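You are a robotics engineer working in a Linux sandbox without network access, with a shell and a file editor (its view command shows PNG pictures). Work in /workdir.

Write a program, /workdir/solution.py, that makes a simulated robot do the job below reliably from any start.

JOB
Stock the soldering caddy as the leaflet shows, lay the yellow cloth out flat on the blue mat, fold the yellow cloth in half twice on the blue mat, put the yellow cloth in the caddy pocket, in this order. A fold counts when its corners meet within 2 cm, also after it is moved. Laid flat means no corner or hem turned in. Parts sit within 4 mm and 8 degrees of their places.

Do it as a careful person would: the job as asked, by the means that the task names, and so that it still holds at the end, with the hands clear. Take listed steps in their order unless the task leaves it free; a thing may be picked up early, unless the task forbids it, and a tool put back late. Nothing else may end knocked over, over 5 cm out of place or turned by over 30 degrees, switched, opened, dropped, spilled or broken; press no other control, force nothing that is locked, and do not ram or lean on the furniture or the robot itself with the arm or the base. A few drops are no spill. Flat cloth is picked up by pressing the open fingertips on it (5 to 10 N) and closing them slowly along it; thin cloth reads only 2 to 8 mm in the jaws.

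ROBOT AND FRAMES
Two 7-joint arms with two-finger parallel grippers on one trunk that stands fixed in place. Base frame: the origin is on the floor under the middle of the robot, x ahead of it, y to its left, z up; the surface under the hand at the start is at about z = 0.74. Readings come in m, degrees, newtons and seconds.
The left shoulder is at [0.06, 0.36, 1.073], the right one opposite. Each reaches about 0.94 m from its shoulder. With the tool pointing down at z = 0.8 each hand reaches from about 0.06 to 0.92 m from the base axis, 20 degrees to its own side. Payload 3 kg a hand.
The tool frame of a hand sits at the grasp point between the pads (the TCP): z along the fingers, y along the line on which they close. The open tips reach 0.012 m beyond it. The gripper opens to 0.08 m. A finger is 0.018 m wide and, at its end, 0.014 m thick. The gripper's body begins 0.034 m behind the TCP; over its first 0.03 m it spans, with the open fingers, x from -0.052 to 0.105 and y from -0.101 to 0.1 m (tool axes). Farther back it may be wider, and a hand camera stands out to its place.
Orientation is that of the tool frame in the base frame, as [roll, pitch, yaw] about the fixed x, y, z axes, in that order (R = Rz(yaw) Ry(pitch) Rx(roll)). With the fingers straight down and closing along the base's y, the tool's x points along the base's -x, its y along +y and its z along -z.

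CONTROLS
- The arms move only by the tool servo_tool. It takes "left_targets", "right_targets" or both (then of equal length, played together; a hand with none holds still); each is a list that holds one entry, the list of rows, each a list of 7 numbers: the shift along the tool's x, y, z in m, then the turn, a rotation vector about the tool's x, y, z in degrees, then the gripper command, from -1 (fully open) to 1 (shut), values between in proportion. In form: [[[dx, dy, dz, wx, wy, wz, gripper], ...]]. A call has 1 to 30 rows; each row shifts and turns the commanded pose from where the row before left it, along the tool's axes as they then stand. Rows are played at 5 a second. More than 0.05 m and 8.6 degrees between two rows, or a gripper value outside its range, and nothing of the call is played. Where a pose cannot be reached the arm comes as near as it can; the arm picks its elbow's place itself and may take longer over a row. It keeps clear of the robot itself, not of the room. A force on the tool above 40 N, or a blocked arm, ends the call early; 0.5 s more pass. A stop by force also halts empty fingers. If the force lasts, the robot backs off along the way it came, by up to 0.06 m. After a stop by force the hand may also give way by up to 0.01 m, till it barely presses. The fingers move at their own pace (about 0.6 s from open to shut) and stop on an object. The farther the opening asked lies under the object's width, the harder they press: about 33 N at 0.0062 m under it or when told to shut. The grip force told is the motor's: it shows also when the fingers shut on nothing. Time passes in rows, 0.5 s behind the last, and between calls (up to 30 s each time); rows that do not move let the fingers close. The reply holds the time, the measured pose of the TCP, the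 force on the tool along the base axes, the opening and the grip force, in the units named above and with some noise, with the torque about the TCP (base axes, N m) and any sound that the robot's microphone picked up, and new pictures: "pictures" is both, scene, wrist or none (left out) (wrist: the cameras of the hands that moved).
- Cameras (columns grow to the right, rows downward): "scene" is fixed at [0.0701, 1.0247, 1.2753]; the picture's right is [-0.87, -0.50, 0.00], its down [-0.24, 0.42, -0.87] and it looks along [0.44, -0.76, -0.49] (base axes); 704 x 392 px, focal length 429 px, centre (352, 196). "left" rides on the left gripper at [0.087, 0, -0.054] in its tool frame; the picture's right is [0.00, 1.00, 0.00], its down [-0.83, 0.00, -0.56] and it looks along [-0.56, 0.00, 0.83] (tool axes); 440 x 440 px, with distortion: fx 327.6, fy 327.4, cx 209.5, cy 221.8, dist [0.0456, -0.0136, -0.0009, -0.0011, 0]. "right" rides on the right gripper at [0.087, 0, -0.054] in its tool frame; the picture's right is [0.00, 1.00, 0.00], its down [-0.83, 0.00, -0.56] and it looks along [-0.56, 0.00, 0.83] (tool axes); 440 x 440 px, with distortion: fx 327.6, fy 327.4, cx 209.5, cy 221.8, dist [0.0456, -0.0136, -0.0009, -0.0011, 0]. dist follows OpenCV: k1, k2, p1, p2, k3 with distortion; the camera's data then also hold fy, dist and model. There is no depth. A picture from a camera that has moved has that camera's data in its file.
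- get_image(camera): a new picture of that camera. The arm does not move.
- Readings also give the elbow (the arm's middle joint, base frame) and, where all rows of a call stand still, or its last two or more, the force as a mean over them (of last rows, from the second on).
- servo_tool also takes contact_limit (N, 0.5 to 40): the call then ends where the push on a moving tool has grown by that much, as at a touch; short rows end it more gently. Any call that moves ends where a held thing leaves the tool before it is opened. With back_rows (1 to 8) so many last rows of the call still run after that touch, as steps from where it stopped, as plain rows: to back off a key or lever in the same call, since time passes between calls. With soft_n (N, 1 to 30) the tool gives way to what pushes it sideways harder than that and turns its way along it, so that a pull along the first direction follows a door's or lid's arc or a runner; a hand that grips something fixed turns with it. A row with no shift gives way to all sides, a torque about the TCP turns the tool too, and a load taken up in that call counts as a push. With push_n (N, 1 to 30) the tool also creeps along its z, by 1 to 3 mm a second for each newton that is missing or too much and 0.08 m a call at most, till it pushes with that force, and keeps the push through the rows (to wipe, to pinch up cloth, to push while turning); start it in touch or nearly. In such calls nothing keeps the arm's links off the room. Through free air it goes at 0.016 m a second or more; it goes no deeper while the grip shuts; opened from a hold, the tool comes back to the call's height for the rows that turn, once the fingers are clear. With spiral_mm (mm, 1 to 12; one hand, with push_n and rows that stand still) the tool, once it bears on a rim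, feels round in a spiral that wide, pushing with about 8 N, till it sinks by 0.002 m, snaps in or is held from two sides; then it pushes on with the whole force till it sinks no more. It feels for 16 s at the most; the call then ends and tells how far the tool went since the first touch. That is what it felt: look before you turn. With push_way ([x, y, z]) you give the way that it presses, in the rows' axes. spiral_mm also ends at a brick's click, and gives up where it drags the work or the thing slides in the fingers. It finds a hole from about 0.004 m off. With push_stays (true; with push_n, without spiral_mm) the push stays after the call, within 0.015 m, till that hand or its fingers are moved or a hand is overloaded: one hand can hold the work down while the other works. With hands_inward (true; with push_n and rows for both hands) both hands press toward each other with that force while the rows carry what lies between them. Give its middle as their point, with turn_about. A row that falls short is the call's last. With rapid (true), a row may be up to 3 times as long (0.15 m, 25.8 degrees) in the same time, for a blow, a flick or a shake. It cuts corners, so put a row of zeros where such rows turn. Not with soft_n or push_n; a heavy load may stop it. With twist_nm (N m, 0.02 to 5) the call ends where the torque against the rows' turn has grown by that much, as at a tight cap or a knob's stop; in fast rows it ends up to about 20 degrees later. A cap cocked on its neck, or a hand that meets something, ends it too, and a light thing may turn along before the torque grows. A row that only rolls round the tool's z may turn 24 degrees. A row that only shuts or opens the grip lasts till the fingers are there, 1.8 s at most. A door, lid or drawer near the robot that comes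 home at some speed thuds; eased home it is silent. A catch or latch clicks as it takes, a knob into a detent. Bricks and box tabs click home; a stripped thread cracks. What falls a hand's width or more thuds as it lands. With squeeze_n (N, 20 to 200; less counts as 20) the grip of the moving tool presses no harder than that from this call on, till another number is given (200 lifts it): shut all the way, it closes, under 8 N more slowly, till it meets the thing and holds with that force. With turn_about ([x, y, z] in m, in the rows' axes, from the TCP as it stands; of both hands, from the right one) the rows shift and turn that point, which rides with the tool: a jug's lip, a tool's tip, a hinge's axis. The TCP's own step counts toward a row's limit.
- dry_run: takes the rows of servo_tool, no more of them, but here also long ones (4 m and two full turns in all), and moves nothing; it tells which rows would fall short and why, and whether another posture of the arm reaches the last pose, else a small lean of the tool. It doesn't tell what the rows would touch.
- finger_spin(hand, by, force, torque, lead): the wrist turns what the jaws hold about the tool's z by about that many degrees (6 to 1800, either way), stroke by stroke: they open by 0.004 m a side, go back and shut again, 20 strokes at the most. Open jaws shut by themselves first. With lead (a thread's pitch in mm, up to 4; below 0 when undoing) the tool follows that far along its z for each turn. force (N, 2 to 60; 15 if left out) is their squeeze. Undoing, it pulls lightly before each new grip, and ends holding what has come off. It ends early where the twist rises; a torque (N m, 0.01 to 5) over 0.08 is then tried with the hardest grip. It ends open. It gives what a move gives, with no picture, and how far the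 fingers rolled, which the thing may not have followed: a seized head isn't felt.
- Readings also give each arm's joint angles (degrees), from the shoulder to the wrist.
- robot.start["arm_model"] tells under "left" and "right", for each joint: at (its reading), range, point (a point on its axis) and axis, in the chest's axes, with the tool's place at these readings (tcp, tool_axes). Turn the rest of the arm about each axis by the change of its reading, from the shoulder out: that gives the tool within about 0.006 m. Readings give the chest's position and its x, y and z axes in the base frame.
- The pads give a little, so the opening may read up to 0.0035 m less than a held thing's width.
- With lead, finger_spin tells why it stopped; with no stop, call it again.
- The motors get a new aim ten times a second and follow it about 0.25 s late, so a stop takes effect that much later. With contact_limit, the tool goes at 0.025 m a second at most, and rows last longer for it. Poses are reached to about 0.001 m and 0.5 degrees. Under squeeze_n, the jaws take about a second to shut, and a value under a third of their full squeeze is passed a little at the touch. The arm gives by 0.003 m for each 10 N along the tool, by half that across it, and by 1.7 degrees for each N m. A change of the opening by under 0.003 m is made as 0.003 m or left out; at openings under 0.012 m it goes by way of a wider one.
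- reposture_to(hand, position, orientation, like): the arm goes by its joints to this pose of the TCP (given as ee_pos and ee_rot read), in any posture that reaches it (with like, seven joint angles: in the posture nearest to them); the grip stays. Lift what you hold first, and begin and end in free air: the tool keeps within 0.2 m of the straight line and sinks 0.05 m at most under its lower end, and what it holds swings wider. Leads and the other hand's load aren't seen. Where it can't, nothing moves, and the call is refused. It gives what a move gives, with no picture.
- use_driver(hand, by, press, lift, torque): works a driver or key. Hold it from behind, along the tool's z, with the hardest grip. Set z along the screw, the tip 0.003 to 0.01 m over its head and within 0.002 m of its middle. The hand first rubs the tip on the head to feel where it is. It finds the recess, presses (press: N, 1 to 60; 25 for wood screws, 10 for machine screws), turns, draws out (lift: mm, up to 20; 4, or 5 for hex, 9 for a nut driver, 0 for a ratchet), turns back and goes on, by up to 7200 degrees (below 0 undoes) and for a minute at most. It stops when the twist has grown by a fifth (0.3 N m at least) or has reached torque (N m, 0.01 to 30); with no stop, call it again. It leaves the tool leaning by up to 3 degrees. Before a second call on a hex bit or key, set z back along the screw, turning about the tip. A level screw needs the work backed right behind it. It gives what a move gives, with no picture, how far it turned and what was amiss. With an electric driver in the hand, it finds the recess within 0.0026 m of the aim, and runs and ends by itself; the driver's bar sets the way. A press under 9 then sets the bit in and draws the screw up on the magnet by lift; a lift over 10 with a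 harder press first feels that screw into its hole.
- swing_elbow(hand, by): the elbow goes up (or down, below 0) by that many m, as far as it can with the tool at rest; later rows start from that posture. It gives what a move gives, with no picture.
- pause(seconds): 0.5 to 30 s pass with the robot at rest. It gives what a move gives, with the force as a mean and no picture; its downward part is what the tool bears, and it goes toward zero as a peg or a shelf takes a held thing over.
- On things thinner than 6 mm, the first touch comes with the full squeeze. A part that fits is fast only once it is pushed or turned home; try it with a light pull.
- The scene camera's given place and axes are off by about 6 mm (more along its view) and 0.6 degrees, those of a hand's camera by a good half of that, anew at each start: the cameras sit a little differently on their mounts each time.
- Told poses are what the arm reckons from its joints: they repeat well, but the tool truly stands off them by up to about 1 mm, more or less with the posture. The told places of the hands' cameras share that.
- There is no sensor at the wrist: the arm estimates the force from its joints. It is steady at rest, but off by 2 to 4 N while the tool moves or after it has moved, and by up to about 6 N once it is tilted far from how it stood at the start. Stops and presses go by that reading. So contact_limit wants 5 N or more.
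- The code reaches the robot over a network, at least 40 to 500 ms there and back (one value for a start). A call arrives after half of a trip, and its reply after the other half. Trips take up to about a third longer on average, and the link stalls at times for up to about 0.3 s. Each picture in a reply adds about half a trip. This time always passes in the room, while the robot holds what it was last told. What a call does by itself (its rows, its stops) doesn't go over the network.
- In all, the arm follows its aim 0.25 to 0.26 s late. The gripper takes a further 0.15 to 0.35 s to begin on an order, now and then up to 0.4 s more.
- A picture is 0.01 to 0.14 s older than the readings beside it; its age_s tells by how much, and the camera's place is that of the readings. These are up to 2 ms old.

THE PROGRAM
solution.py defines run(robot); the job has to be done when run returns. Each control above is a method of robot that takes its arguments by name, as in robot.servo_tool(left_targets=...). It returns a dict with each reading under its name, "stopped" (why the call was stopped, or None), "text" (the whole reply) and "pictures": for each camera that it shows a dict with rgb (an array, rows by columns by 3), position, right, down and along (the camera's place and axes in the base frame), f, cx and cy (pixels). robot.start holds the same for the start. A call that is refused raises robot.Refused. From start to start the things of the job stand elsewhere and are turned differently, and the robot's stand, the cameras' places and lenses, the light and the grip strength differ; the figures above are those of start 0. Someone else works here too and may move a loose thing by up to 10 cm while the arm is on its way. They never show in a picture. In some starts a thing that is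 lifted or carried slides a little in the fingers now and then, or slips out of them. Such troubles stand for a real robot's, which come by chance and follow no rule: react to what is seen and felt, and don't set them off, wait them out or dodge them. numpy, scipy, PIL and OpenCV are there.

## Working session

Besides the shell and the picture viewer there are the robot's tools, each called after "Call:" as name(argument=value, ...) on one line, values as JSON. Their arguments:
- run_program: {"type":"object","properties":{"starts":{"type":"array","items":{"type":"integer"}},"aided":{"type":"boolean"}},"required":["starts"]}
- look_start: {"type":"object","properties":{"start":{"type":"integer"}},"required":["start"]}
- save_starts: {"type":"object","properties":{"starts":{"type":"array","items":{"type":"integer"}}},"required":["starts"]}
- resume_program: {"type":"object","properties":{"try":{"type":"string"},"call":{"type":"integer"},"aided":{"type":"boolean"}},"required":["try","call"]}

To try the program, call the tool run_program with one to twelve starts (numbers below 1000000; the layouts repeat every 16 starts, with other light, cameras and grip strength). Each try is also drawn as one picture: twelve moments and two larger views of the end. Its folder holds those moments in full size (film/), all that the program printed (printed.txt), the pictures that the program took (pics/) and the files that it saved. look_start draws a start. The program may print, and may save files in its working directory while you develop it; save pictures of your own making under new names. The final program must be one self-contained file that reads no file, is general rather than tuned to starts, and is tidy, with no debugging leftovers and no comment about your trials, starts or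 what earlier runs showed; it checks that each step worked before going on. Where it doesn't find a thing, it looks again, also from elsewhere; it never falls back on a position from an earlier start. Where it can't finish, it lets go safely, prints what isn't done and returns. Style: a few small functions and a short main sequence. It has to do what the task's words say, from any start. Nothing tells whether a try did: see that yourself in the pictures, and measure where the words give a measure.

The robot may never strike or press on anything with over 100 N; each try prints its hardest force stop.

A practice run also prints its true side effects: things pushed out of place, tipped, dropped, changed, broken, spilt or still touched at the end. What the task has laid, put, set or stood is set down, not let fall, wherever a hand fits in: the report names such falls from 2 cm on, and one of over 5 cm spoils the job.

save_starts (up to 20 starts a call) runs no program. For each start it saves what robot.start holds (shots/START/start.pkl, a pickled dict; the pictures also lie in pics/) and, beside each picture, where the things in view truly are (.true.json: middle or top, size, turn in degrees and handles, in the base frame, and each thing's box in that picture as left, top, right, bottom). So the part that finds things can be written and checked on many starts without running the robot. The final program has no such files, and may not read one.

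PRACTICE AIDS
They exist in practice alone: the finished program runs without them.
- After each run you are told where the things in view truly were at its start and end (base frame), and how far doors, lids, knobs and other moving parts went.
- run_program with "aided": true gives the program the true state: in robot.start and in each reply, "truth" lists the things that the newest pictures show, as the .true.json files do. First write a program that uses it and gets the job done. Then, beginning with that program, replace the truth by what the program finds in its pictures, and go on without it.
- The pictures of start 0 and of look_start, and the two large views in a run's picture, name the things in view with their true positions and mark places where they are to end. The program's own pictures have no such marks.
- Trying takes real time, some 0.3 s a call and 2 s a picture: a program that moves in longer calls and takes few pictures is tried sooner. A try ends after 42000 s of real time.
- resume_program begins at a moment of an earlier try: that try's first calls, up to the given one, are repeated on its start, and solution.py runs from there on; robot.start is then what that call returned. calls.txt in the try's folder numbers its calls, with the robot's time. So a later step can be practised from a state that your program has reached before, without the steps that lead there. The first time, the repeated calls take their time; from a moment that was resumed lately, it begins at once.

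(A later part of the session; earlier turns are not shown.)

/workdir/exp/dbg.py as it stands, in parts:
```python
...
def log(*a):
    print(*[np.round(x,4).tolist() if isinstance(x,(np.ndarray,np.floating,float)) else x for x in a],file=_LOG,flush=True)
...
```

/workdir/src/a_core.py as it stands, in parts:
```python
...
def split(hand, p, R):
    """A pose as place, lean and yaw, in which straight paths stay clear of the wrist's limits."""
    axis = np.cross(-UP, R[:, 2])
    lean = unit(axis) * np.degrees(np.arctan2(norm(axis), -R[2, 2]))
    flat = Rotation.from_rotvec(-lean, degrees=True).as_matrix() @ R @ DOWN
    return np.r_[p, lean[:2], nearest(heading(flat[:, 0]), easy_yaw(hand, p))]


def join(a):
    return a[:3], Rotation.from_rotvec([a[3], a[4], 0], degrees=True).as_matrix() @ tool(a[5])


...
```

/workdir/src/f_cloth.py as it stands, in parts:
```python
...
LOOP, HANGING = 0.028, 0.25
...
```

Call:
run_program(starts=[656,657,660,661,662,665,674,679,680,682,686,687], aided=true)

```text
start 656: the program ran to its end; ended at 801 s after 344 calls; force stops 0; side effects: none; picture: runs/040_start656/film.png
truly, at the start (base frame, m): cleaner bottle middle [0.698, 0.386, 0.796], turned -94.0 degrees; flux bottle middle [0.765, 0.28, 0.78], turned 42.0 degrees; solder paste jar middle [0.619, 0.386, 0.772], turned -90.0 degrees; solder tube middle [0.535, 0.329, 0.789], turned -87.0 degrees; tip tinner pot middle [0.555, 0.386, 0.767], turned -90.0 degrees; solder mask bottle middle [0.407, 0.283, 0.752], turned 90.0 degrees; swab box middle [0.486, 0.417, 0.788], turned 84.0 degrees; braid box middle [0.491, 0.32, 0.776], turned -90.0 degrees; yellow cloth middle [0.544, -0.3, 0.756], its own corners [[0.636, -0.247, 0.742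], [0.602, -0.327, 0.741], [0.504, -0.332, 0.741], [0.467, -0.223, 0.741]], 32% lying open; blue mat top [0.795, 0.095, 0.74], turned 90.0 degrees; caddy pocket top [0.585, 0.041, 0.754], turned -90.0 degrees; soldering caddy middle [0.585, 0.104, 0.761], turned -90.0 degrees; caddy board middle [0.585, 0.17, 0.75], turned -90.0 degrees
truly, at the end (base frame, m): cleaner bottle middle [0.698, 0.386, 0.796], turned -94.0 degrees; flux bottle middle [0.765, 0.28, 0.78], turned 42.0 degrees; solder mask bottle middle [0.407, 0.283, 0.752], turned 90.0 degrees; swab box middle [0.486, 0.417, 0.788], turned 84.0 degrees; yellow cloth middle [0.501, -0.337, 0.75], its own corners [[0.536, -0.536, 0.744], [0.643, -0.289, 0.741], [0.419, -0.167, 0.757], [0.483, -0.298, 0.78]], 54% lying open; soldering caddy middle [0.585, 0.104, 0.761], turned -90.0 degrees; caddy board middle [0.585, 0.17, 0.75], turned -90.0 degrees
truly, parts that move: brown carton left bottom flap turns from 90 (shut) to 0 (open) degrees: 0 at the start, 0 to 0 on the way, 0 at the end; brown carton front bottom flap turns from 90 (shut) to 0 (open) degrees: 0 at the start, 0 to 0 on the way, 0 at the end; brown carton left top flap turns from 90 (shut) to 0 (open) degrees: 0 at the start, 0 to 0 on the way, 0 at the end
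UNFINISHED time

start 657: the program ran to its end; ended at 812 s after 301 calls; force stops 0; side effects: none; picture: runs/040_start657/film.png
truly, at the start (base frame, m): cleaner bottle middle [0.62, 0.485, 0.796], turned 93.0 degrees; flux bottle middle [0.615, 0.404, 0.79], turned -68.0 degrees; solder paste jar middle [0.519, 0.408, 0.772], turned -146.0 degrees; solder tube middle [0.556, 0.461, 0.789], turned -54.0 degrees; tip tinner pot middle [0.533, 0.529, 0.765], turned -121.0 degrees; solder mask bottle middle [0.408, 0.534, 0.776], turned 127.0 degrees; swab box middle [0.638, 0.538, 0.778], turned 165.0 degrees; braid box middle [0.36, 0.431, 0.749], turned -52.0 degrees; yellow cloth middle [0.592, -0.141, 0.757], its own corners [[0.702, -0.122, 0.744], [0.647, -0.193, 0.741], [0.547, -0.156, 0.741], [0.551, -0.037, 0.741]], 28% lying open; blue mat top [0.745, 0.195, 0.74], turned 90.0 degrees; caddy pocket top [0.535, 0.141, 0.754], turned -90.0 degrees; soldering caddy middle [0.535, 0.204, 0.761], turned -90.0 degrees; caddy board middle [0.535, 0.27, 0.75], turned -90.0 degrees; caddy leaflet middle [0.872, 0.161, 0.873], turned -104.0 degrees
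truly, at the end (base frame, m): cleaner bottle middle [0.62, 0.485, 0.796], turned 93.0 degrees; flux bottle middle [0.615, 0.404, 0.79], turned -68.0 degrees; solder tube middle [0.556, 0.461, 0.789], turned -54.0 degrees; tip tinner pot middle [0.533, 0.529, 0.765], turned -121.0 degrees; solder mask bottle middle [0.408, 0.534, 0.776], turned 127.0 degrees; swab box middle [0.638, 0.538, 0.778], turned 165.0 degrees; braid box middle [0.36, 0.431, 0.749], turned -52.0 degrees; yellow cloth middle [0.517, -0.233, 0.748], its own corners [[0.539, -0.104, 0.765], [0.468, -0.311, 0.758], [0.59, -0.364, 0.741], [0.681, -0.2, 0.755]], 60% lying open; blue mat top [0.745, 0.195, 0.74], turned 90.0 degrees; caddy pocket top [0.535, 0.141, 0.754], turned -90.0 degrees; logger box middle [0.475, -0.51, 0.76], turned -87.0 degrees; servo box middle [0.635, -0.51, 0.757], turned -87.0 degrees; brown carton left bottom flap middle [0.435, -0.67, 0.748], turned to 0.0 degrees (shut 90.0, open 0.0); brown carton front bottom flap middle [0.431, -0.705, 0.742], turned to 0.0 degrees (shut 90.0, open 0.0); brown carton left top flap middle [0.595, -0.67, 0.748], turned to 0.0 degrees (shut 90.0, open 0.0)
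truly, parts that move: brown carton left top flap turns from 90 (shut) to 0 (open) degrees: 0 at the start, 0 to 0 on the way, 0 at the end; brown carton left bottom flap turns from 90 (shut) to 0 (open) degrees: 0 at the start, 0 to 0 on the way, 0 at the end; brown carton front bottom flap turns from 90 (shut) to 0 (open) degrees: 0 at the start, 0 to 0 on the way, 0 at the end
UNFINISHED time

start 660: the program ran to its end; ended at 835 s after 302 calls; force stops 2, the hardest at 55 N; side effects: none; picture: runs/040_start660/film.png
truly, at the start (base frame, m): cleaner bottle middle [0.534, 0.547, 0.76], turned -11.0 degrees; flux bottle middle [0.585, 0.339, 0.78], turned -31.0 degrees; solder paste jar middle [0.469, 0.436, 0.772], turned -90.0 degrees; solder tube middle [0.491, 0.521, 0.75], turned 180.0 degrees; tip tinner pot middle [0.376, 0.491, 0.762], turned 155.0 degrees; solder mask bottle middle [0.308, 0.431, 0.786], turned -23.0 degrees; swab box middle [0.26, 0.534, 0.761], turned -48.0 degrees; braid box middle [0.28, 0.377, 0.772], turned 175.0 degrees; yellow cloth middle [0.441, -0.191, 0.756], its own corners [[0.527, -0.11, 0.743], [0.511, -0.207, 0.741], [0.411, -0.234, 0.741], [0.356, -0.118, 0.751]], 32% lying open; blue mat top [0.645, 0.145, 0.74], turned 90.0 degrees; caddy pocket top [0.435, 0.091, 0.754], turned -90.0 degrees; soldering caddy middle [0.435, 0.154, 0.761], turned -90.0 degrees; caddy board middle [0.435, 0.22, 0.75], turned -90.0 degrees; caddy leaflet middle [0.772, 0.101, 0.873], turned -106.0 degrees
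truly, at the end (base frame, m): cleaner bottle middle [0.534, 0.547, 0.76], turned -11.0 degrees; flux bottle middle [0.585, 0.339, 0.78], turned -31.0 degrees; solder paste jar middle [0.469, 0.436, 0.772], turned -90.0 degrees; solder tube middle [0.491, 0.521, 0.75], turned 180.0 degrees; tip tinner pot middle [0.376, 0.491, 0.762], turned 155.0 degrees; solder mask bottle middle [0.308, 0.431, 0.786], turned -23.0 degrees; swab box middle [0.26, 0.534, 0.761], turned -48.0 degrees; braid box middle [0.28, 0.377, 0.772], turned 175.0 degrees; yellow cloth middle [0.437, 0.075, 0.762], its own corners [[0.511, 0.133, 0.768], [0.506, 0.12, 0.775], [0.494, 0.146, 0.774], [0.478, 0.135, 0.755]], 26% lying open; blue mat top [0.645, 0.145, 0.74], turned 90.0 degrees; caddy pocket top [0.435, 0.091, 0.754], turned -90.0 degrees; soldering caddy middle [0.435, 0.154, 0.761], turned -90.0 degrees; caddy board middle [0.435, 0.22, 0.75], turned -90.0 degrees; caddy leaflet middle [0.782, 0.111, 0.873], turned -105.0 degrees
truly, parts that move: brown carton left wall turns from 90 (shut) to 0 (open) degrees: 2 at the start, 2 to 2 on the way, 2 at the end; brown carton left top flap turns from 90 (shut) to 0 (open) degrees: 0 at the start, 0 to 0 on the way, 0 at the end; brown carton left bottom flap turns from 90 (shut) to 0 (open) degrees: 0 at the start, 0 to 0 on the way, 0 at the end
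UNFINISHED time

start 661: the program ran to its end; ended at 840 s after 294 calls; force stops 2, the hardest at 50 N; side effects: none; picture: runs/040_start661/film.png
truly, at the start (base frame, m): cleaner bottle middle [0.585, 0.415, 0.796], turned -73.0 degrees; flux bottle middle [0.634, 0.287, 0.78], turned 59.0 degrees; solder paste jar middle [0.483, 0.384, 0.772], turned -107.0 degrees; solder tube middle [0.386, 0.319, 0.789], turned -96.0 degrees; tip tinner pot middle [0.334, 0.278, 0.763], turned -179.0 degrees; solder mask bottle middle [0.54, 0.324, 0.786], turned -116.0 degrees; swab box middle [0.38, 0.496, 0.761], turned 19.0 degrees; braid box middle [0.356, 0.384, 0.776], turned -178.0 degrees; yellow cloth middle [0.423, -0.243, 0.759], its own corners [[0.526, -0.217, 0.741], [0.47, -0.289, 0.741], [0.378, -0.267, 0.741], [0.434, -0.158, 0.785]], 27% lying open; blue mat top [0.695, 0.095, 0.74], turned 90.0 degrees; caddy pocket top [0.485, 0.041, 0.754], turned -90.0 degrees; soldering caddy middle [0.485, 0.104, 0.761], turned -90.0 degrees; caddy board middle [0.485, 0.17, 0.75], turned -90.0 degrees; caddy leaflet middle [0.821, 0.151, 0.873], turned -98.0 degrees
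truly, at the end (base frame, m): cleaner bottle middle [0.585, 0.415, 0.796], turned -73.0 degrees; flux bottle middle [0.634, 0.287, 0.78], turned 59.0 degrees; solder paste jar middle [0.483, 0.384, 0.772], turned -107.0 degrees; solder tube middle [0.386, 0.319, 0.789], turned -96.0 degrees; tip tinner pot middle [0.334, 0.278, 0.763], turned -179.0 degrees; solder mask bottle middle [0.54, 0.324, 0.786], turned -116.0 degrees; swab box middle [0.38, 0.496, 0.761], turned 19.0 degrees; braid box middle [0.356, 0.384, 0.776], turned -178.0 degrees; yellow cloth middle [0.555, -0.172, 0.755], its own corners [[0.632, -0.15, 0.751], [0.375, -0.162, 0.755], [0.599, -0.079, 0.785], [0.648, -0.188, 0.751]], 41% lying open; blue mat top [0.695, 0.095, 0.74], turned 90.0 degrees; caddy pocket top [0.485, 0.041, 0.754], turned -90.0 degrees; logger box middle [0.425, -0.61, 0.76], turned -87.0 degrees; servo box middle [0.585, -0.61, 0.757], turned -87.0 degrees; soldering caddy middle [0.485, 0.104, 0.761], turned -90.0 degrees; caddy board middle [0.485, 0.17, 0.75], turned -90.0 degrees; screen box middle [0.645, -0.78, 0.755], turned -87.0 degrees
truly, parts that move: brown carton left bottom flap turns from 90 (shut) to 0 (open) degrees: 0 at the start, 0 to 0 on the way, 0 at the end; brown carton left wall turns from 90 (shut) to 0 (open) degrees: 2 at the start, 2 to 2 on the way, 2 at the end; brown carton left top flap turns from 90 (shut) to 0 (open) degrees: 0 at the start, 0 to 0 on the way, 0 at the end
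UNFINISHED time

start 662: the program ran to its end; ended at 802 s after 354 calls; force stops 0; side effects: none; picture: runs/040_start662/film.png
truly, at the start (base frame, m): cleaner bottle middle [0.717, 0.423, 0.76], turned -42.0 degrees; flux bottle middle [0.688, 0.24, 0.78], turned 131.0 degrees; solder paste jar middle [0.372, 0.405, 0.757], turned -141.0 degrees; solder tube middle [0.61, 0.346, 0.789], turned 146.0 degrees; tip tinner pot middle [0.572, 0.274, 0.767], turned 154.0 degrees; solder mask bottle middle [0.484, 0.261, 0.786], turned -13.0 degrees; swab box middle [0.529, 0.35, 0.788], turned -70.0 degrees; braid box middle [0.476, 0.35, 0.776], turned -70.0 degrees; yellow cloth middle [0.498, -0.24, 0.76], its own corners [[0.6, -0.232, 0.742], [0.534, -0.287, 0.741], [0.444, -0.23, 0.741], [0.542, -0.165, 0.749]], 24% lying open; blue mat top [0.745, 0.045, 0.74], turned 90.0 degrees; caddy pocket top [0.535, -0.009, 0.754], turned -90.0 degrees; soldering caddy middle [0.535, 0.054, 0.761], turned -90.0 degrees; caddy board middle [0.535, 0.12, 0.75], turned -90.0 degrees; caddy leaflet middle [0.87, 0.01, 0.873], turned -92.0 degrees
truly, at the end (base frame, m): cleaner bottle middle [0.717, 0.423, 0.76], turned -42.0 degrees; flux bottle middle [0.688, 0.24, 0.78], turned 131.0 degrees; solder paste jar middle [0.372, 0.405, 0.757], turned -141.0 degrees; solder tube middle [0.61, 0.346, 0.789], turned 146.0 degrees; tip tinner pot middle [0.572, 0.274, 0.767], turned 154.0 degrees; solder mask bottle middle [0.484, 0.261, 0.786], turned -13.0 degrees; swab box middle [0.529, 0.35, 0.788], turned -70.0 degrees; braid box middle [0.476, 0.35, 0.776], turned -70.0 degrees; yellow cloth middle [0.525, -0.369, 0.744], its own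 corners [[0.366, -0.244, 0.752], [0.406, -0.497, 0.744], [0.648, -0.5, 0.749], [0.642, -0.243, 0.762]], 89% lying open; blue mat top [0.745, 0.045, 0.74], turned 90.0 degrees; caddy pocket top [0.535, -0.009, 0.754], turned -90.0 degrees; logger box middle [0.475, -0.66, 0.76], turned -87.0 degrees; servo box middle [0.635, -0.66, 0.757], turned -87.0 degrees; brown carton left bottom flap middle [0.435, -0.82, 0.748], turned to 0.0 degrees (shut 90.0, open 0.0); brown carton left wall middle [0.515, -0.82, 0.748], turned to 2.0 degrees (shut 90.0, open 0.0); brown carton left top flap middle [0.595, -0.82, 0.748], turned to 0.0 degrees (shut 90.0, open 0.0)
truly, parts that move: brown carton left bottom flap turns from 90 (shut) to 0 (open) degrees: 0 at the start, 0 to 0 on the way, 0 at the end; brown carton left wall turns from 90 (shut) to 0 (open) degrees: 2 at the start, 2 to 2 on the way, 2 at the end; brown carton left top flap turns from 90 (shut) to 0 (open) degrees: 0 at the start, 0 to 0 on the way, 0 at the end
UNFINISHED time

start 665: the program ran to its end; ended at 909 s after 405 calls; force stops 1, the hardest at 44 N; side effects: none; picture: runs/040_start665/film.png
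truly, at the start (base frame, m): cleaner bottle middle [0.607, 0.485, 0.76], turned -1.0 degrees; flux bottle middle [0.635, 0.283, 0.78], turned -162.0 degrees; solder paste jar middle [0.546, 0.367, 0.772], turned -179.0 degrees; solder tube middle [0.528, 0.412, 0.789], turned -64.0 degrees; tip tinner pot middle [0.453, 0.418, 0.767], turned 157.0 degrees; solder mask bottle middle [0.315, 0.461, 0.752], turned -105.0 degrees; swab box middle [0.391, 0.386, 0.788], turned -90.0 degrees; braid box middle [0.311, 0.388, 0.749], turned 65.0 degrees; yellow cloth middle [0.54, -0.257, 0.757], its own corners [[0.653, -0.233, 0.741], [0.583, -0.3, 0.741], [0.447, -0.271, 0.744], [0.565, -0.203, 0.764]], 26% lying open; blue mat top [0.695, 0.095, 0.74], turned 90.0 degrees; caddy pocket top [0.485, 0.041, 0.754], turned -90.0 degrees; soldering caddy middle [0.485, 0.104, 0.761], turned -90.0 degrees; caddy board middle [0.485, 0.17, 0.75], turned -90.0 degrees; caddy leaflet middle [0.805, 0.22, 0.873], turned -83.0 degrees
truly, at the end (base frame, m): cleaner bottle middle [0.607, 0.485, 0.76], turned -1.0 degrees; flux bottle middle [0.635, 0.283, 0.78], turned -162.0 degrees; solder paste jar middle [0.546, 0.367, 0.772], turned -179.0 degrees; solder tube middle [0.528, 0.412, 0.789], turned -64.0 degrees; tip tinner pot middle [0.453, 0.418, 0.767], turned 157.0 degrees; solder mask bottle middle [0.315, 0.461, 0.752], turned -105.0 degrees; swab box middle [0.391, 0.386, 0.788], turned -90.0 degrees; braid box middle [0.311, 0.388, 0.749], turned 65.0 degrees; yellow cloth middle [0.518, -0.315, 0.745], its own corners [[0.616, -0.479, 0.758], [0.649, -0.21, 0.743], [0.436, -0.142, 0.757], [0.361, -0.401, 0.759]], 87% lying open; blue mat top [0.695, 0.095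, 0.74], turned 90.0 degrees; caddy pocket top [0.485, 0.041, 0.754], turned -90.0 degrees; logger box middle [0.425, -0.61, 0.76], turned -87.0 degrees; soldering caddy middle [0.485, 0.104, 0.761], turned -90.0 degrees; caddy board middle [0.485, 0.17, 0.75], turned -90.0 degrees; servo box middle [0.585, -0.61, 0.757], turned -87.0 degrees
truly, parts that move: brown carton left bottom flap turns from 90 (shut) to 0 (open) degrees: 0 at the start, 0 to 0 on the way, 0 at the end; brown carton left wall turns from 90 (shut) to 0 (open) degrees: 2 at the start, 2 to 2 on the way, 2 at the end; brown carton front bottom flap turns from 90 (shut) to 0 (open) degrees: 0 at the start, 0 to 0 on the way, 0 at the end; brown carton left top flap turns from 90 (shut) to 0 (open) degrees: 0 at the start, 0 to 0 on the way, 0 at the end; brown carton front top flap turns from 90 (shut) to 0 (open) degrees: 0 at the start, 0 to 0 on the way, 0 at the end
UNFINISHED time

start 674: the program ran to its end; ended at 792 s after 327 calls; force stops 1, the hardest at 58 N; side effects: none; picture: runs/040_start674/film.png
truly, at the start (base frame, m): cleaner bottle middle [0.662, 0.561, 0.796], turned 57.0 degrees; flux bottle middle [0.697, 0.436, 0.78], turned -139.0 degrees; solder paste jar middle [0.571, 0.524, 0.772], turned -102.0 degrees; solder tube middle [0.462, 0.589, 0.779], turned 14.0 degrees; tip tinner pot middle [0.505, 0.536, 0.767], turned -90.0 degrees; solder mask bottle middle [0.591, 0.586, 0.776], turned 178.0 degrees; swab box middle [0.417, 0.637, 0.752], turned 169.0 degrees; braid box middle [0.359, 0.456, 0.749], turned 122.0 degrees; yellow cloth middle [0.565, -0.079, 0.758], its own corners [[0.669, -0.064, 0.745], [0.614, -0.122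, 0.741], [0.529, -0.101, 0.741], [0.509, 0.001, 0.741]], 29% lying open; blue mat top [0.745, 0.245, 0.74], turned 90.0 degrees; soldering caddy middle [0.535, 0.254, 0.761], turned -90.0 degrees
truly, at the end (base frame, m): cleaner bottle middle [0.662, 0.561, 0.796], turned 57.0 degrees; flux bottle middle [0.697, 0.436, 0.78], turned -139.0 degrees; solder paste jar middle [0.571, 0.524, 0.772], turned -102.0 degrees; solder tube middle [0.462, 0.589, 0.779], turned 14.0 degrees; solder mask bottle middle [0.591, 0.586, 0.776], turned 178.0 degrees; swab box middle [0.417, 0.637, 0.752], turned 169.0 degrees; braid box middle [0.359, 0.456, 0.749], turned 122.0 degrees; yellow cloth middle [0.54, -0.159, 0.748], its own corners [[0.422, -0.022, 0.748], [0.446, -0.239, 0.742], [0.669, -0.264, 0.749], [0.668, -0.07, 0.754]], 68% lying open; blue mat top [0.745, 0.245, 0.74], turned 90.0 degrees; caddy pocket top [0.535, 0.191, 0.754], turned -90.0 degrees; logger box middle [0.475, -0.46, 0.76], turned -87.0 degrees; soldering caddy middle [0.535, 0.254, 0.761], turned -90.0 degrees; caddy board middle [0.535, 0.32, 0.75], turned -90.0 degrees; servo box middle [0.635, -0.46, 0.757], turned -87.0 degrees
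truly, parts that move: brown carton left top flap turns from 90 (shut) to 0 (open) degrees: 0 at the start, 0 to 0 on the way, 0 at the end; brown carton left wall turns from 90 (shut) to 0 (open) degrees: 2 at the start, 2 to 2 on the way, 2 at the end
UNFINISHED time

start 679: the program ran to its end; ended at 803 s after 304 calls; force stops 0; side effects: none; picture: runs/040_start679/film.png
truly, at the start (base frame, m): cleaner bottle middle [0.609, 0.383, 0.796], turned 0.0 degrees; flux bottle middle [0.635, 0.264, 0.78], turned -74.0 degrees; solder paste jar middle [0.462, 0.419, 0.772], turned -36.0 degrees; solder tube middle [0.504, 0.303, 0.789], turned 1.0 degrees; tip tinner pot middle [0.452, 0.328, 0.767], turned -155.0 degrees; solder mask bottle middle [0.297, 0.262, 0.752], turned 92.0 degrees; swab box middle [0.401, 0.405, 0.788], turned 99.0 degrees; braid box middle [0.37, 0.355, 0.776], turned -12.0 degrees; yellow cloth middle [0.539, -0.231, 0.759], its own corners [[0.642, -0.227, 0.755], [0.581, -0.29, 0.741], [0.487, -0.235, 0.741], [0.551, -0.141, 0.741]], 25% lying open; blue mat top [0.695, 0.095, 0.74], turned 90.0 degrees; caddy pocket top [0.485, 0.041, 0.754], turned -90.0 degrees; caddy leaflet middle [0.812, 0.009, 0.873], turned -83.0 degrees; soldering caddy middle [0.485, 0.104, 0.761], turned -90.0 degrees; caddy board middle [0.485, 0.17, 0.75], turned -90.0 degrees
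truly, at the end (base frame, m): solder mask bottle middle [0.297, 0.262, 0.752], turned 92.0 degrees; yellow cloth middle [0.513, -0.267, 0.742], its own corners [[0.626, -0.092, 0.744], [0.339, -0.16, 0.743], [0.403, -0.43, 0.756], [0.681, -0.383, 0.741]], 98% lying open; soldering caddy middle [0.485, 0.104, 0.761], turned -90.0 degrees; caddy board middle [0.485, 0.17, 0.75], turned -90.0 degrees
UNFINISHED time

start 680: the program ran to its end; ended at 840 s after 346 calls; force stops 1, the hardest at 46 N; side effects: none; picture: runs/040_start680/film.png
truly, at the start (base frame, m): cleaner bottle middle [0.539, 0.45, 0.796], turned 8.0 degrees; flux bottle middle [0.589, 0.323, 0.78], turned 11.0 degrees; solder paste jar middle [0.375, 0.45, 0.772], turned 70.0 degrees; solder tube middle [0.449, 0.485, 0.779], turned -25.0 degrees; tip tinner pot middle [0.49, 0.373, 0.767], turned -19.0 degrees; solder mask bottle middle [0.256, 0.371, 0.752], turned -89.0 degrees; swab box middle [0.391, 0.367, 0.788], turned 5.0 degrees; braid box middle [0.262, 0.426, 0.749], turned 95.0 degrees; yellow cloth middle [0.496, -0.202, 0.757], its own corners [[0.587, -0.156, 0.749], [0.549, -0.227, 0.741], [0.441, -0.249, 0.741], [0.394, -0.144, 0.741]], 25% lying open; blue mat top [0.645, 0.145, 0.74], turned 90.0 degrees; caddy pocket top [0.435, 0.091, 0.754], turned -90.0 degrees; soldering caddy middle [0.435, 0.154, 0.761], turned -90.0 degrees; caddy leaflet middle [0.751, 0.06, 0.873], turned -98.0 degrees; caddy board middle [0.435, 0.22, 0.75], turned -90.0 degrees
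truly, at the end (base frame, m): cleaner bottle middle [0.539, 0.45, 0.796], turned 8.0 degrees; flux bottle middle [0.589, 0.323, 0.78], turned 11.0 degrees; solder paste jar middle [0.375, 0.45, 0.772], turned 70.0 degrees; solder tube middle [0.449, 0.485, 0.779], turned -25.0 degrees; tip tinner pot middle [0.49, 0.373, 0.767], turned -19.0 degrees; solder mask bottle middle [0.256, 0.371, 0.752], turned -89.0 degrees; swab box middle [0.391, 0.367, 0.788], turned 5.0 degrees; braid box middle [0.262, 0.426, 0.749], turned 95.0 degrees; yellow cloth middle [0.466, -0.236, 0.743], its own corners [[0.553, -0.05, 0.749], [0.304, -0.162, 0.741], [0.374, -0.395, 0.753], [0.648, -0.33, 0.744]], 95% lying open; blue mat top [0.645, 0.145, 0.74], turned 90.0 degrees; caddy pocket top [0.435, 0.091, 0.754], turned -90.0 degrees; logger box middle [0.375, -0.56, 0.76], turned -87.0 degrees; servo box middle [0.535, -0.56, 0.757], turned -87.0 degrees; brown carton left wall middle [0.415, -0.72, 0.748], turned to 2.0 degrees (shut 90.0, open 0.0); brown carton left top flap middle [0.495, -0.72, 0.748], turned to 0.0 degrees (shut 90.0, open 0.0); screen box middle [0.595, -0.73, 0.755], turned -87.0 degrees
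truly, parts that move: brown carton left wall turns from 90 (shut) to 0 (open) degrees: 2 at the start, 2 to 2 on the way, 2 at the end; brown carton left bottom flap turns from 90 (shut) to 0 (open) degrees: 0 at the start, 0 to 0 on the way, 0 at the end; brown carton back wall turns from 90 (shut) to 0 (open) degrees: 178 at the start, 178 to 178 on the way, 178 at the end; brown carton left top flap turns from 90 (shut) to 0 (open) degrees: 0 at the start, 0 to 0 on the way, 0 at the end; brown carton front top flap turns from 90 (shut) to 0 (open) degrees: 0 at the start, 0 to 0 on the way, 0 at the end; brown carton front bottom flap turns from 90 (shut) to 0 (open) degrees: 0 at the start, 0 to 0 on the way, 0 at the end
UNFINISHED time

start 682: the program ran to its end; ended at 804 s after 296 calls; force stops 0; side effects: none; picture: runs/040_start682/film.png
truly, at the start (base frame, m): cleaner bottle middle [0.579, 0.349, 0.796], turned -91.0 degrees; flux bottle middle [0.681, 0.302, 0.754], turned -89.0 degrees; solder paste jar middle [0.512, 0.286, 0.772], turned -163.0 degrees; solder tube middle [0.527, 0.421, 0.75], turned 0.0 degrees; tip tinner pot middle [0.332, 0.237, 0.763], turned 77.0 degrees; solder mask bottle middle [0.303, 0.314, 0.752], turned -90.0 degrees; swab box middle [0.42, 0.268, 0.788], turned -129.0 degrees; braid box middle [0.471, 0.389, 0.766], turned -160.0 degrees; yellow cloth middle [0.463, -0.244, 0.758], its own corners [[0.574, -0.269, 0.743], [0.504, -0.306, 0.741], [0.412, -0.228, 0.741], [0.5, -0.182, 0.761]], 28% lying open; blue mat top [0.695, 0.045, 0.74], turned 90.0 degrees; caddy pocket top [0.485, -0.009, 0.754], turned -90.0 degrees; soldering caddy middle [0.485, 0.054, 0.761], turned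 -90.0 degrees; caddy board middle [0.485, 0.12, 0.75], turned -90.0 degrees; caddy leaflet middle [0.807, 0.129, 0.873], turned -93.0 degrees
truly, at the end (base frame, m): cleaner bottle middle [0.579, 0.349, 0.796], turned -91.0 degrees; flux bottle middle [0.681, 0.302, 0.754], turned -89.0 degrees; solder paste jar middle [0.512, 0.286, 0.772], turned -163.0 degrees; solder tube middle [0.527, 0.421, 0.75], turned 0.0 degrees; tip tinner pot middle [0.332, 0.237, 0.763], turned 77.0 degrees; solder mask bottle middle [0.303, 0.314, 0.752], turned -90.0 degrees; swab box middle [0.42, 0.268, 0.788], turned -129.0 degrees; braid box middle [0.471, 0.389, 0.766], turned -160.0 degrees; yellow cloth middle [0.52, -0.325, 0.742], its own corners [[0.364, -0.198, 0.757], [0.394, -0.471, 0.746], [0.685, -0.451, 0.746], [0.646, -0.166, 0.741]], 98% lying open; blue mat top [0.695, 0.045, 0.74], turned 90.0 degrees; caddy pocket top [0.485, -0.009, 0.754], turned -90.0 degrees; logger box middle [0.425, -0.66, 0.76], turned -87.0 degrees; brown carton left bottom flap middle [0.385, -0.82, 0.748], turned to 0.0 degrees (shut 90.0, open 0.0); brown carton left wall middle [0.465, -0.82, 0.748], turned to 2.0 degrees (shut 90.0, open 0.0); soldering caddy middle [0.485, 0.054, 0.761], turned -90.0 degrees; caddy board middle [0.485, 0.12, 0.75], turned -90.0 degrees
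truly, parts that move: brown carton left bottom flap turns from 90 (shut) to 0 (open) degrees: 0 at the start, 0 to 0 on the way, 0 at the end; brown carton left wall turns from 90 (shut) to 0 (open) degrees: 2 at the start, 2 to 2 on the way, 2 at the end; brown carton left top flap turns from 90 (shut) to 0 (open) degrees: 0 at the start, 0 to 0 on the way, 0 at the end; brown carton front bottom flap turns from 90 (shut) to 0 (open) degrees: 0 at the start, 0 to 0 on the way, 0 at the end
UNFINISHED time

start 686: the program ran to its end; ended at 802 s after 264 calls; force stops 0; side effects: none; picture: runs/040_start686/film.png
truly, at the start (base frame, m): cleaner bottle middle [0.376, 0.403, 0.796], turned -142.0 degrees; flux bottle middle [0.642, 0.275, 0.78], turned 120.0 degrees; solder paste jar middle [0.519, 0.438, 0.762], turned 63.0 degrees; solder tube middle [0.448, 0.368, 0.789], turned -150.0 degrees; tip tinner pot middle [0.452, 0.418, 0.767], turned 3.0 degrees; solder mask bottle middle [0.494, 0.3, 0.786], turned -26.0 degrees; swab box middle [0.516, 0.369, 0.788], turned -131.0 degrees; braid box middle [0.384, 0.342, 0.776], turned -2.0 degrees; yellow cloth middle [0.504, -0.246, 0.759], its own corners [[0.6, -0.208, 0.745], [0.559, -0.28, 0.741], [0.42, -0.276, 0.741], [0.468, -0.162, 0.753]], 25% lying open; blue mat top [0.695, 0.095, 0.74], turned 90.0 degrees; caddy pocket top [0.485, 0.041, 0.754], turned -90.0 degrees; soldering caddy middle [0.485, 0.104, 0.761], turned -90.0 degrees; caddy board middle [0.485, 0.17, 0.75], turned -90.0 degrees; caddy leaflet middle [0.809, 0.184, 0.873], turned -88.0 degrees
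truly, at the end (base frame, m): cleaner bottle middle [0.376, 0.403, 0.796], turned -142.0 degrees; flux bottle middle [0.642, 0.275, 0.78], turned 120.0 degrees; solder paste jar middle [0.519, 0.438, 0.762], turned 63.0 degrees; solder tube middle [0.448, 0.368, 0.789], turned -150.0 degrees; tip tinner pot middle [0.452, 0.418, 0.767], turned 3.0 degrees; solder mask bottle middle [0.494, 0.3, 0.786], turned -26.0 degrees; swab box middle [0.516, 0.369, 0.788], turned -131.0 degrees; braid box middle [0.384, 0.342, 0.776], turned -2.0 degrees; yellow cloth middle [0.423, -0.288, 0.748], its own corners [[0.408, -0.344, 0.751], [0.418, -0.426, 0.741], [0.599, -0.306, 0.749], [0.423, -0.107, 0.741]], 63% lying open; blue mat top [0.695, 0.095, 0.74], turned 90.0 degrees; caddy pocket top [0.485, 0.041, 0.754], turned -90.0 degrees; soldering caddy middle [0.485, 0.104, 0.761], turned -90.0 degrees; caddy board middle [0.485, 0.17, 0.75], turned -90.0 degrees
truly, parts that move: brown carton left bottom flap turns from 90 (shut) to 0 (open) degrees: 0 at the start, 0 to 0 on the way, 0 at the end; brown carton left top flap turns from 90 (shut) to 0 (open) degrees: 0 at the start, 0 to 0 on the way, 0 at the end; brown carton front bottom flap turns from 90 (shut) to 0 (open) degrees: 0 at the start, 0 to 0 on the way, 0 at the end; brown carton left wall turns from 90 (shut) to 0 (open) degrees: 2 at the start, 2 to 2 on the way, 2 at the end; brown carton front top flap turns from 90 (shut) to 0 (open) degrees: 0 at the start, 0 to 0 on the way, 0 at the end
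UNFINISHED time

start 687: the program ran to its end; ended at 817 s after 271 calls; force stops 1, the hardest at 48 N; side effects: none; picture: runs/040_start687/film.png
truly, at the start (base frame, m): cleaner bottle middle [0.528, 0.49, 0.76], turned -178.0 degrees; flux bottle middle [0.613, 0.294, 0.78], turned -179.0 degrees; solder paste jar middle [0.462, 0.368, 0.772], turned -2.0 degrees; solder tube middle [0.469, 0.32, 0.789], turned -90.0 degrees; tip tinner pot middle [0.405, 0.386, 0.767], turned -90.0 degrees; solder mask bottle middle [0.252, 0.348, 0.752], turned 90.0 degrees; swab box middle [0.3, 0.476, 0.752], turned 47.0 degrees; braid box middle [0.341, 0.32, 0.776], turned -90.0 degrees; yellow cloth middle [0.385, -0.214, 0.756], its own corners [[0.502, -0.205, 0.743], [0.434, -0.26, 0.741], [0.289, -0.224, 0.741], [0.328, -0.104, 0.741]], 31% lying open; blue mat top [0.645, 0.095, 0.74], turned 90.0 degrees; caddy pocket top [0.435, 0.041, 0.754], turned -90.0 degrees; soldering caddy middle [0.435, 0.104, 0.761], turned -90.0 degrees; caddy leaflet middle [0.758, 0.181, 0.873], turned -86.0 degrees; caddy board middle [0.435, 0.17, 0.75], turned -90.0 degrees
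truly, at the end (base frame, m): flux bottle middle [0.613, 0.294, 0.78], turned -179.0 degrees; solder paste jar middle [0.462, 0.368, 0.772], turned -2.0 degrees; solder tube middle [0.469, 0.32, 0.789], turned -90.0 degrees; tip tinner pot middle [0.405, 0.386, 0.767], turned -90.0 degrees; solder mask bottle middle [0.252, 0.348, 0.752], turned 90.0 degrees; swab box middle [0.3, 0.476, 0.752], turned 47.0 degrees; braid box middle [0.341, 0.32, 0.776], turned -90.0 degrees; yellow cloth middle [0.541, -0.286, 0.743], its own corners [[0.387, -0.165, 0.754], [0.411, -0.425, 0.757], [0.694, -0.416, 0.741], [0.664, -0.127, 0.741]], 95% lying open; caddy pocket top [0.435, 0.041, 0.754], turned -90.0 degrees; servo box middle [0.535, -0.61, 0.757], turned -87.0 degrees; soldering caddy middle [0.435, 0.104, 0.761], turned -90.0 degrees; caddy board middle [0.435, 0.17, 0.75], turned -90.0 degrees
truly, parts that move: brown carton front top flap turns from 90 (shut) to 0 (open) degrees: 0 at the start, 0 to 0 on the way, 0 at the end; brown carton left top flap turns from 90 (shut) to 0 (open) degrees: 0 at the start, 0 to 0 on the way, 0 at the end
UNFINISHED time
```

```bash
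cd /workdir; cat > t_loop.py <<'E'
import sys,re,glob,numpy as np,collections
D=collections.defaultdict(list)
for f in sorted(glob.glob('runs/%s_start*/log.txt'%sys.argv[1])):
    for l in open(f):
        if l.startswith('  LOOP'):
            k=tuple(l.split()[1:4]); ws=[float(x) for x in re.findall(r'\(([\d.]+),',l)]; fs=[float(x) for x in re.findall(r', ([\d.]+)\)',l)]
            D[k]+=[('%.0f'%(w*1000))+('' if F>=5 else 'o') for w,F in zip(ws,fs)]
for k in sorted(D): print(k,' '.join(sorted(D[k],key=lambda s:float(s.rstrip('o')))))
E
python3 t_loop.py 040; cat lc.sh; python3 t_ops.py 040 | tail -30
```

```text
('0.05', '0.024', '0.0') 2 2 2 2 2 2 3 3 3 3 3 3 3 3 3 3 4 4 4 4 4 4 4 5 5 5 8 12 13
('0.05', '0.024', '0.012') 10o 10o 11o 12o 12o 12o 12 12o 12o 12 14
('0.05', '0.031', '0.0') 2 2 2 3 3 3 3 3 3 3 3 3 3 3 3 3 3 3 4 4 4 4 4 4 5o 6 6 10 11 11 12 12 12
('0.05', '0.031', '0.012') 10o 11o 11o 11o 11o 11o 11o 11o 12o 12o 12o 12o 12o 12o 12o 12o 12o 13o 13o 29o 29o
('0.054', '0.024', '0.0') 2 2 2 3 3 3 3 3 3 3 3 4 4 4 5 5 6 11 24o 25o
('0.054', '0.024', '0.012') 11o 13o 14
('0.054', '0.031', '0.0') 2 2 2 2 2 3 3 3 3 3 3 3 3 4 4 4 4o 4 4 4 9 10o 11 11 11 11
('0.054', '0.031', '0.012') 11o 11o 11o 11o 11o 11o 11o 12o 12 12o 12o 12o 12o 12o 12o 12o 12 12o 13o 13 13 13 13o 14o
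('0.058', '0.024', '0.0') 2 2 3 3 3 3 3 3 3 3 3 3 3 4 4 4 4 4 5 6o 6 7
('0.058', '0.024', '0.012') 10o 11o 11o 11o 11o 11o 11o 11o 11o 11o 12o 12o 12o 12o 12o 12o 12o 12o 13o
('0.058', '0.031', '0.0') 0 0 2 2 2 2 3 3 3 3 3 3 3 3 3 4 4 4 5 5 5 8 12 12
('0.058', '0.031', '0.012') 10o 11 11o 11o 11 11o 11o 12o 12o 12o 12o 12o 12o 13 13o 14 14
#!/bin/bash
# lc.sh RUN START.. : compact cloth log
R=$1; shift
for s in "$@"; do echo "== $s"; python3 - runs/${R}_start$s/log.txt <<'P'
import sys,re,numpy as np
out=''
T=open(sys.argv[1]).read()
for l in T[max(T.find('END stock'),0):].split('\n'):
    l=l.rstrip()
    if l.startswith(('state','close')):
        c=np.array(eval(l[6:l.index(' open')])); o=l.split('open ')[1].split()[0]
        if l.startswith('state'): out+='\n%s'%o
        elif float(o)>.6: out+=' >%s'%o
        if float(o)>.85: out+=' z%s s%d'%(''.join('%d,'%round((z-.74)*1000) for z in c[:,2])[:-1],1000*min(np.linalg.norm(c[i]-c[i-1]) for i in range(4)))
    elif l.startswith('  flat?'):
        a=re.findall(r'-?[0-9.]+(?:e-?\d+)?',l[7:]); a=list(map(float,a))
        if a[0]>.84: out+=' [a%.2f %d,%d m%d d%d]'%(a[0],a[1]*1000,a[2]*1000,max(a[3:7])*1000,a[7]*1000)
    elif l.startswith('  plan'): out+=' P%.1f'%float(l.split()[1])
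    elif l.startswith('  sweep'): out+=' SW'+l.split()[1][0]+('top' if 'True' in l else '')
    elif l.startswith('pinched'): out+=' w'+'/'.join('%.1f'%(float(x)*1000) for x in re.findall(r' w ([0-9.]+)',l))
    elif l.startswith('tightened'): a=l.split(); out+=' T%s-%s'%(a[1][2:],a[3][2:])
    elif 'laid flipped' in l: out+=' F' if 'True' in l else ' N'
    elif 'PINCH FAILED' in l: out+=' FAILED'
    elif l.startswith('  STOP'): out+=' !left' if 'left the tool' in l else '' if 'changed by as much' in l else ' !force'
    elif l.startswith('  ENDED'): out+=' ended'
    elif l.startswith('  REGRIP'): out+=' regrip'
    elif l.startswith('  fetch'): out+=' FETCH'
    elif l.startswith('  hem lacks'): out+=' lacks%d'%(1000*float(l.split()[2]))
    elif l.startswith('  SHORT'): out+=' short'
    elif l.startswith('  wipe'): out+='~' if float(l.split()[-1])>0 else '~x'
    elif 'ridge margins' in l: out+=' rm%d'%(1000*min(eval(l[l.index('['):])))
    elif l.startswith('AIM'): out+='\n   '+l.replace('.0,',',').replace('.0]',']').replace(', ',',')[:70]
    elif l.startswith(('ONCE','TWICE','POCKET','stack gaps')): out+=' '+re.sub(r' xy .*\]\] ',' ',l).replace(', ',',').split(' top')[0]
    elif 'folded?' in l: out+=l.replace('.0,',',').replace('.0]',']').replace(', ',',')[1:]
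print(out[1:])
P
done
   wmax 3.15-4.5                   n  9  from 0.36 to 0.49  gain>.12:  3  loss<-.05:  0  >=.97: 0
   wmax 4.5-99                     n 28  from 0.38 to 0.48  gain>.12:  7  loss<-.05:  1  >=.97: 0
   worth -1-0.1                    n  2  from 0.34 to 0.39  gain>.12:  0  loss<-.05:  0  >=.97: 0
   worth 0.1-0.5                   n  8  from 0.34 to 0.46  gain>.12:  3  loss<-.05:  0  >=.97: 0
   worth 0.5-1.3                   n 15  from 0.37 to 0.42  gain>.12:  1  loss<-.05:  1  >=.97: 0
   worth 1.3-2.4                   n 15  from 0.40 to 0.61  gain>.12:  8  loss<-.05:  0  >=.97: 0
   stops                           n  7  from 0.37 to 0.43  gain>.12:  1  loss<-.05:  0  >=.97: 0
   no stops                        n 33  from 0.37 to 0.51  gain>.12: 11  loss<-.05:  1  >=.97: 0
0.45-0.8 flip True                 n 35  from 0.58 to 0.72  gain>.12: 18  loss<-.05:  4  >=.97: 3
0.45-0.8 flip False                n  5  from 0.53 to 0.52  gain>.12:  0  loss<-.05:  1  >=.97: 0
   wmax 0-3.15                     n  8  from 0.56 to 0.80  gain>.12:  5  loss<-.05:  0  >=.97: 0
   wmax 3.15-4.5                   n 16  from 0.58 to 0.65  gain>.12:  4  loss<-.05:  2  >=.97: 1
   wmax 4.5-99                     n 16  from 0.58 to 0.68  gain>.12:  9  loss<-.05:  3  >=.97: 2
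   worth -1-0.1                    n  1  from 0.59 to 0.60  gain>.12:  0  loss<-.05:  0  >=.97: 0
   worth 0.1-0.5                   n  3  from 0.49 to 0.47  gain>.12:  0  loss<-.05:  1  >=.97: 0
   worth 0.5-1.3                   n  8  from 0.48 to 0.62  gain>.12:  5  loss<-.05:  1  >=.97: 0
   worth 1.3-2.4                   n 18  from 0.59 to 0.65  gain>.12:  5  loss<-.05:  3  >=.97: 0
   worth 2.4-9                     n 10  from 0.65 to 0.89  gain>.12:  8  loss<-.05:  0  >=.97: 3
   stops                           n  6  from 0.60 to 0.71  gain>.12:  4  loss<-.05:  2  >=.97: 0
   no stops                        n 34  from 0.57 to 0.69  gain>.12: 14  loss<-.05:  3  >=.97: 3
0.8-1.1 flip True                  n 16  from 0.91 to 0.93  gain>.12:  2  loss<-.05:  3  >=.97: 9
0.8-1.1 flip False                 n  3  from 0.89 to 0.95  gain>.12:  0  loss<-.05:  0  >=.97: 1
   wmax 0-3.15                     n 14  from 0.89 to 0.92  gain>.12:  2  loss<-.05:  2  >=.97: 7
   wmax 3.15-4.5                   n  2  from 0.91 to 0.96  gain>.12:  0  loss<-.05:  0  >=.97: 1
   wmax 4.5-99                     n  3  from 0.97 to 0.94  gain>.12:  0  loss<-.05:  1  >=.97: 2
   worth 1.3-2.4                   n  4  from 0.87 to 0.88  gain>.12:  0  loss<-.05:  1  >=.97: 1
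   worth 2.4-9                     n 15  from 0.92 to 0.94  gain>.12:  2  loss<-.05:  2  >=.97: 9
   stops                           n  3  from 0.91 to 0.96  gain>.12:  0  loss<-.05:  0  >=.97: 2
   no stops                        n 16  from 0.90 to 0.92  gain>.12:  2  loss<-.05:  3  >=.97: 8
sweeps                             n 32  from 0.38 to 0.38  gain>.12:  3  loss<-.05:  8  >=.97: 0
```

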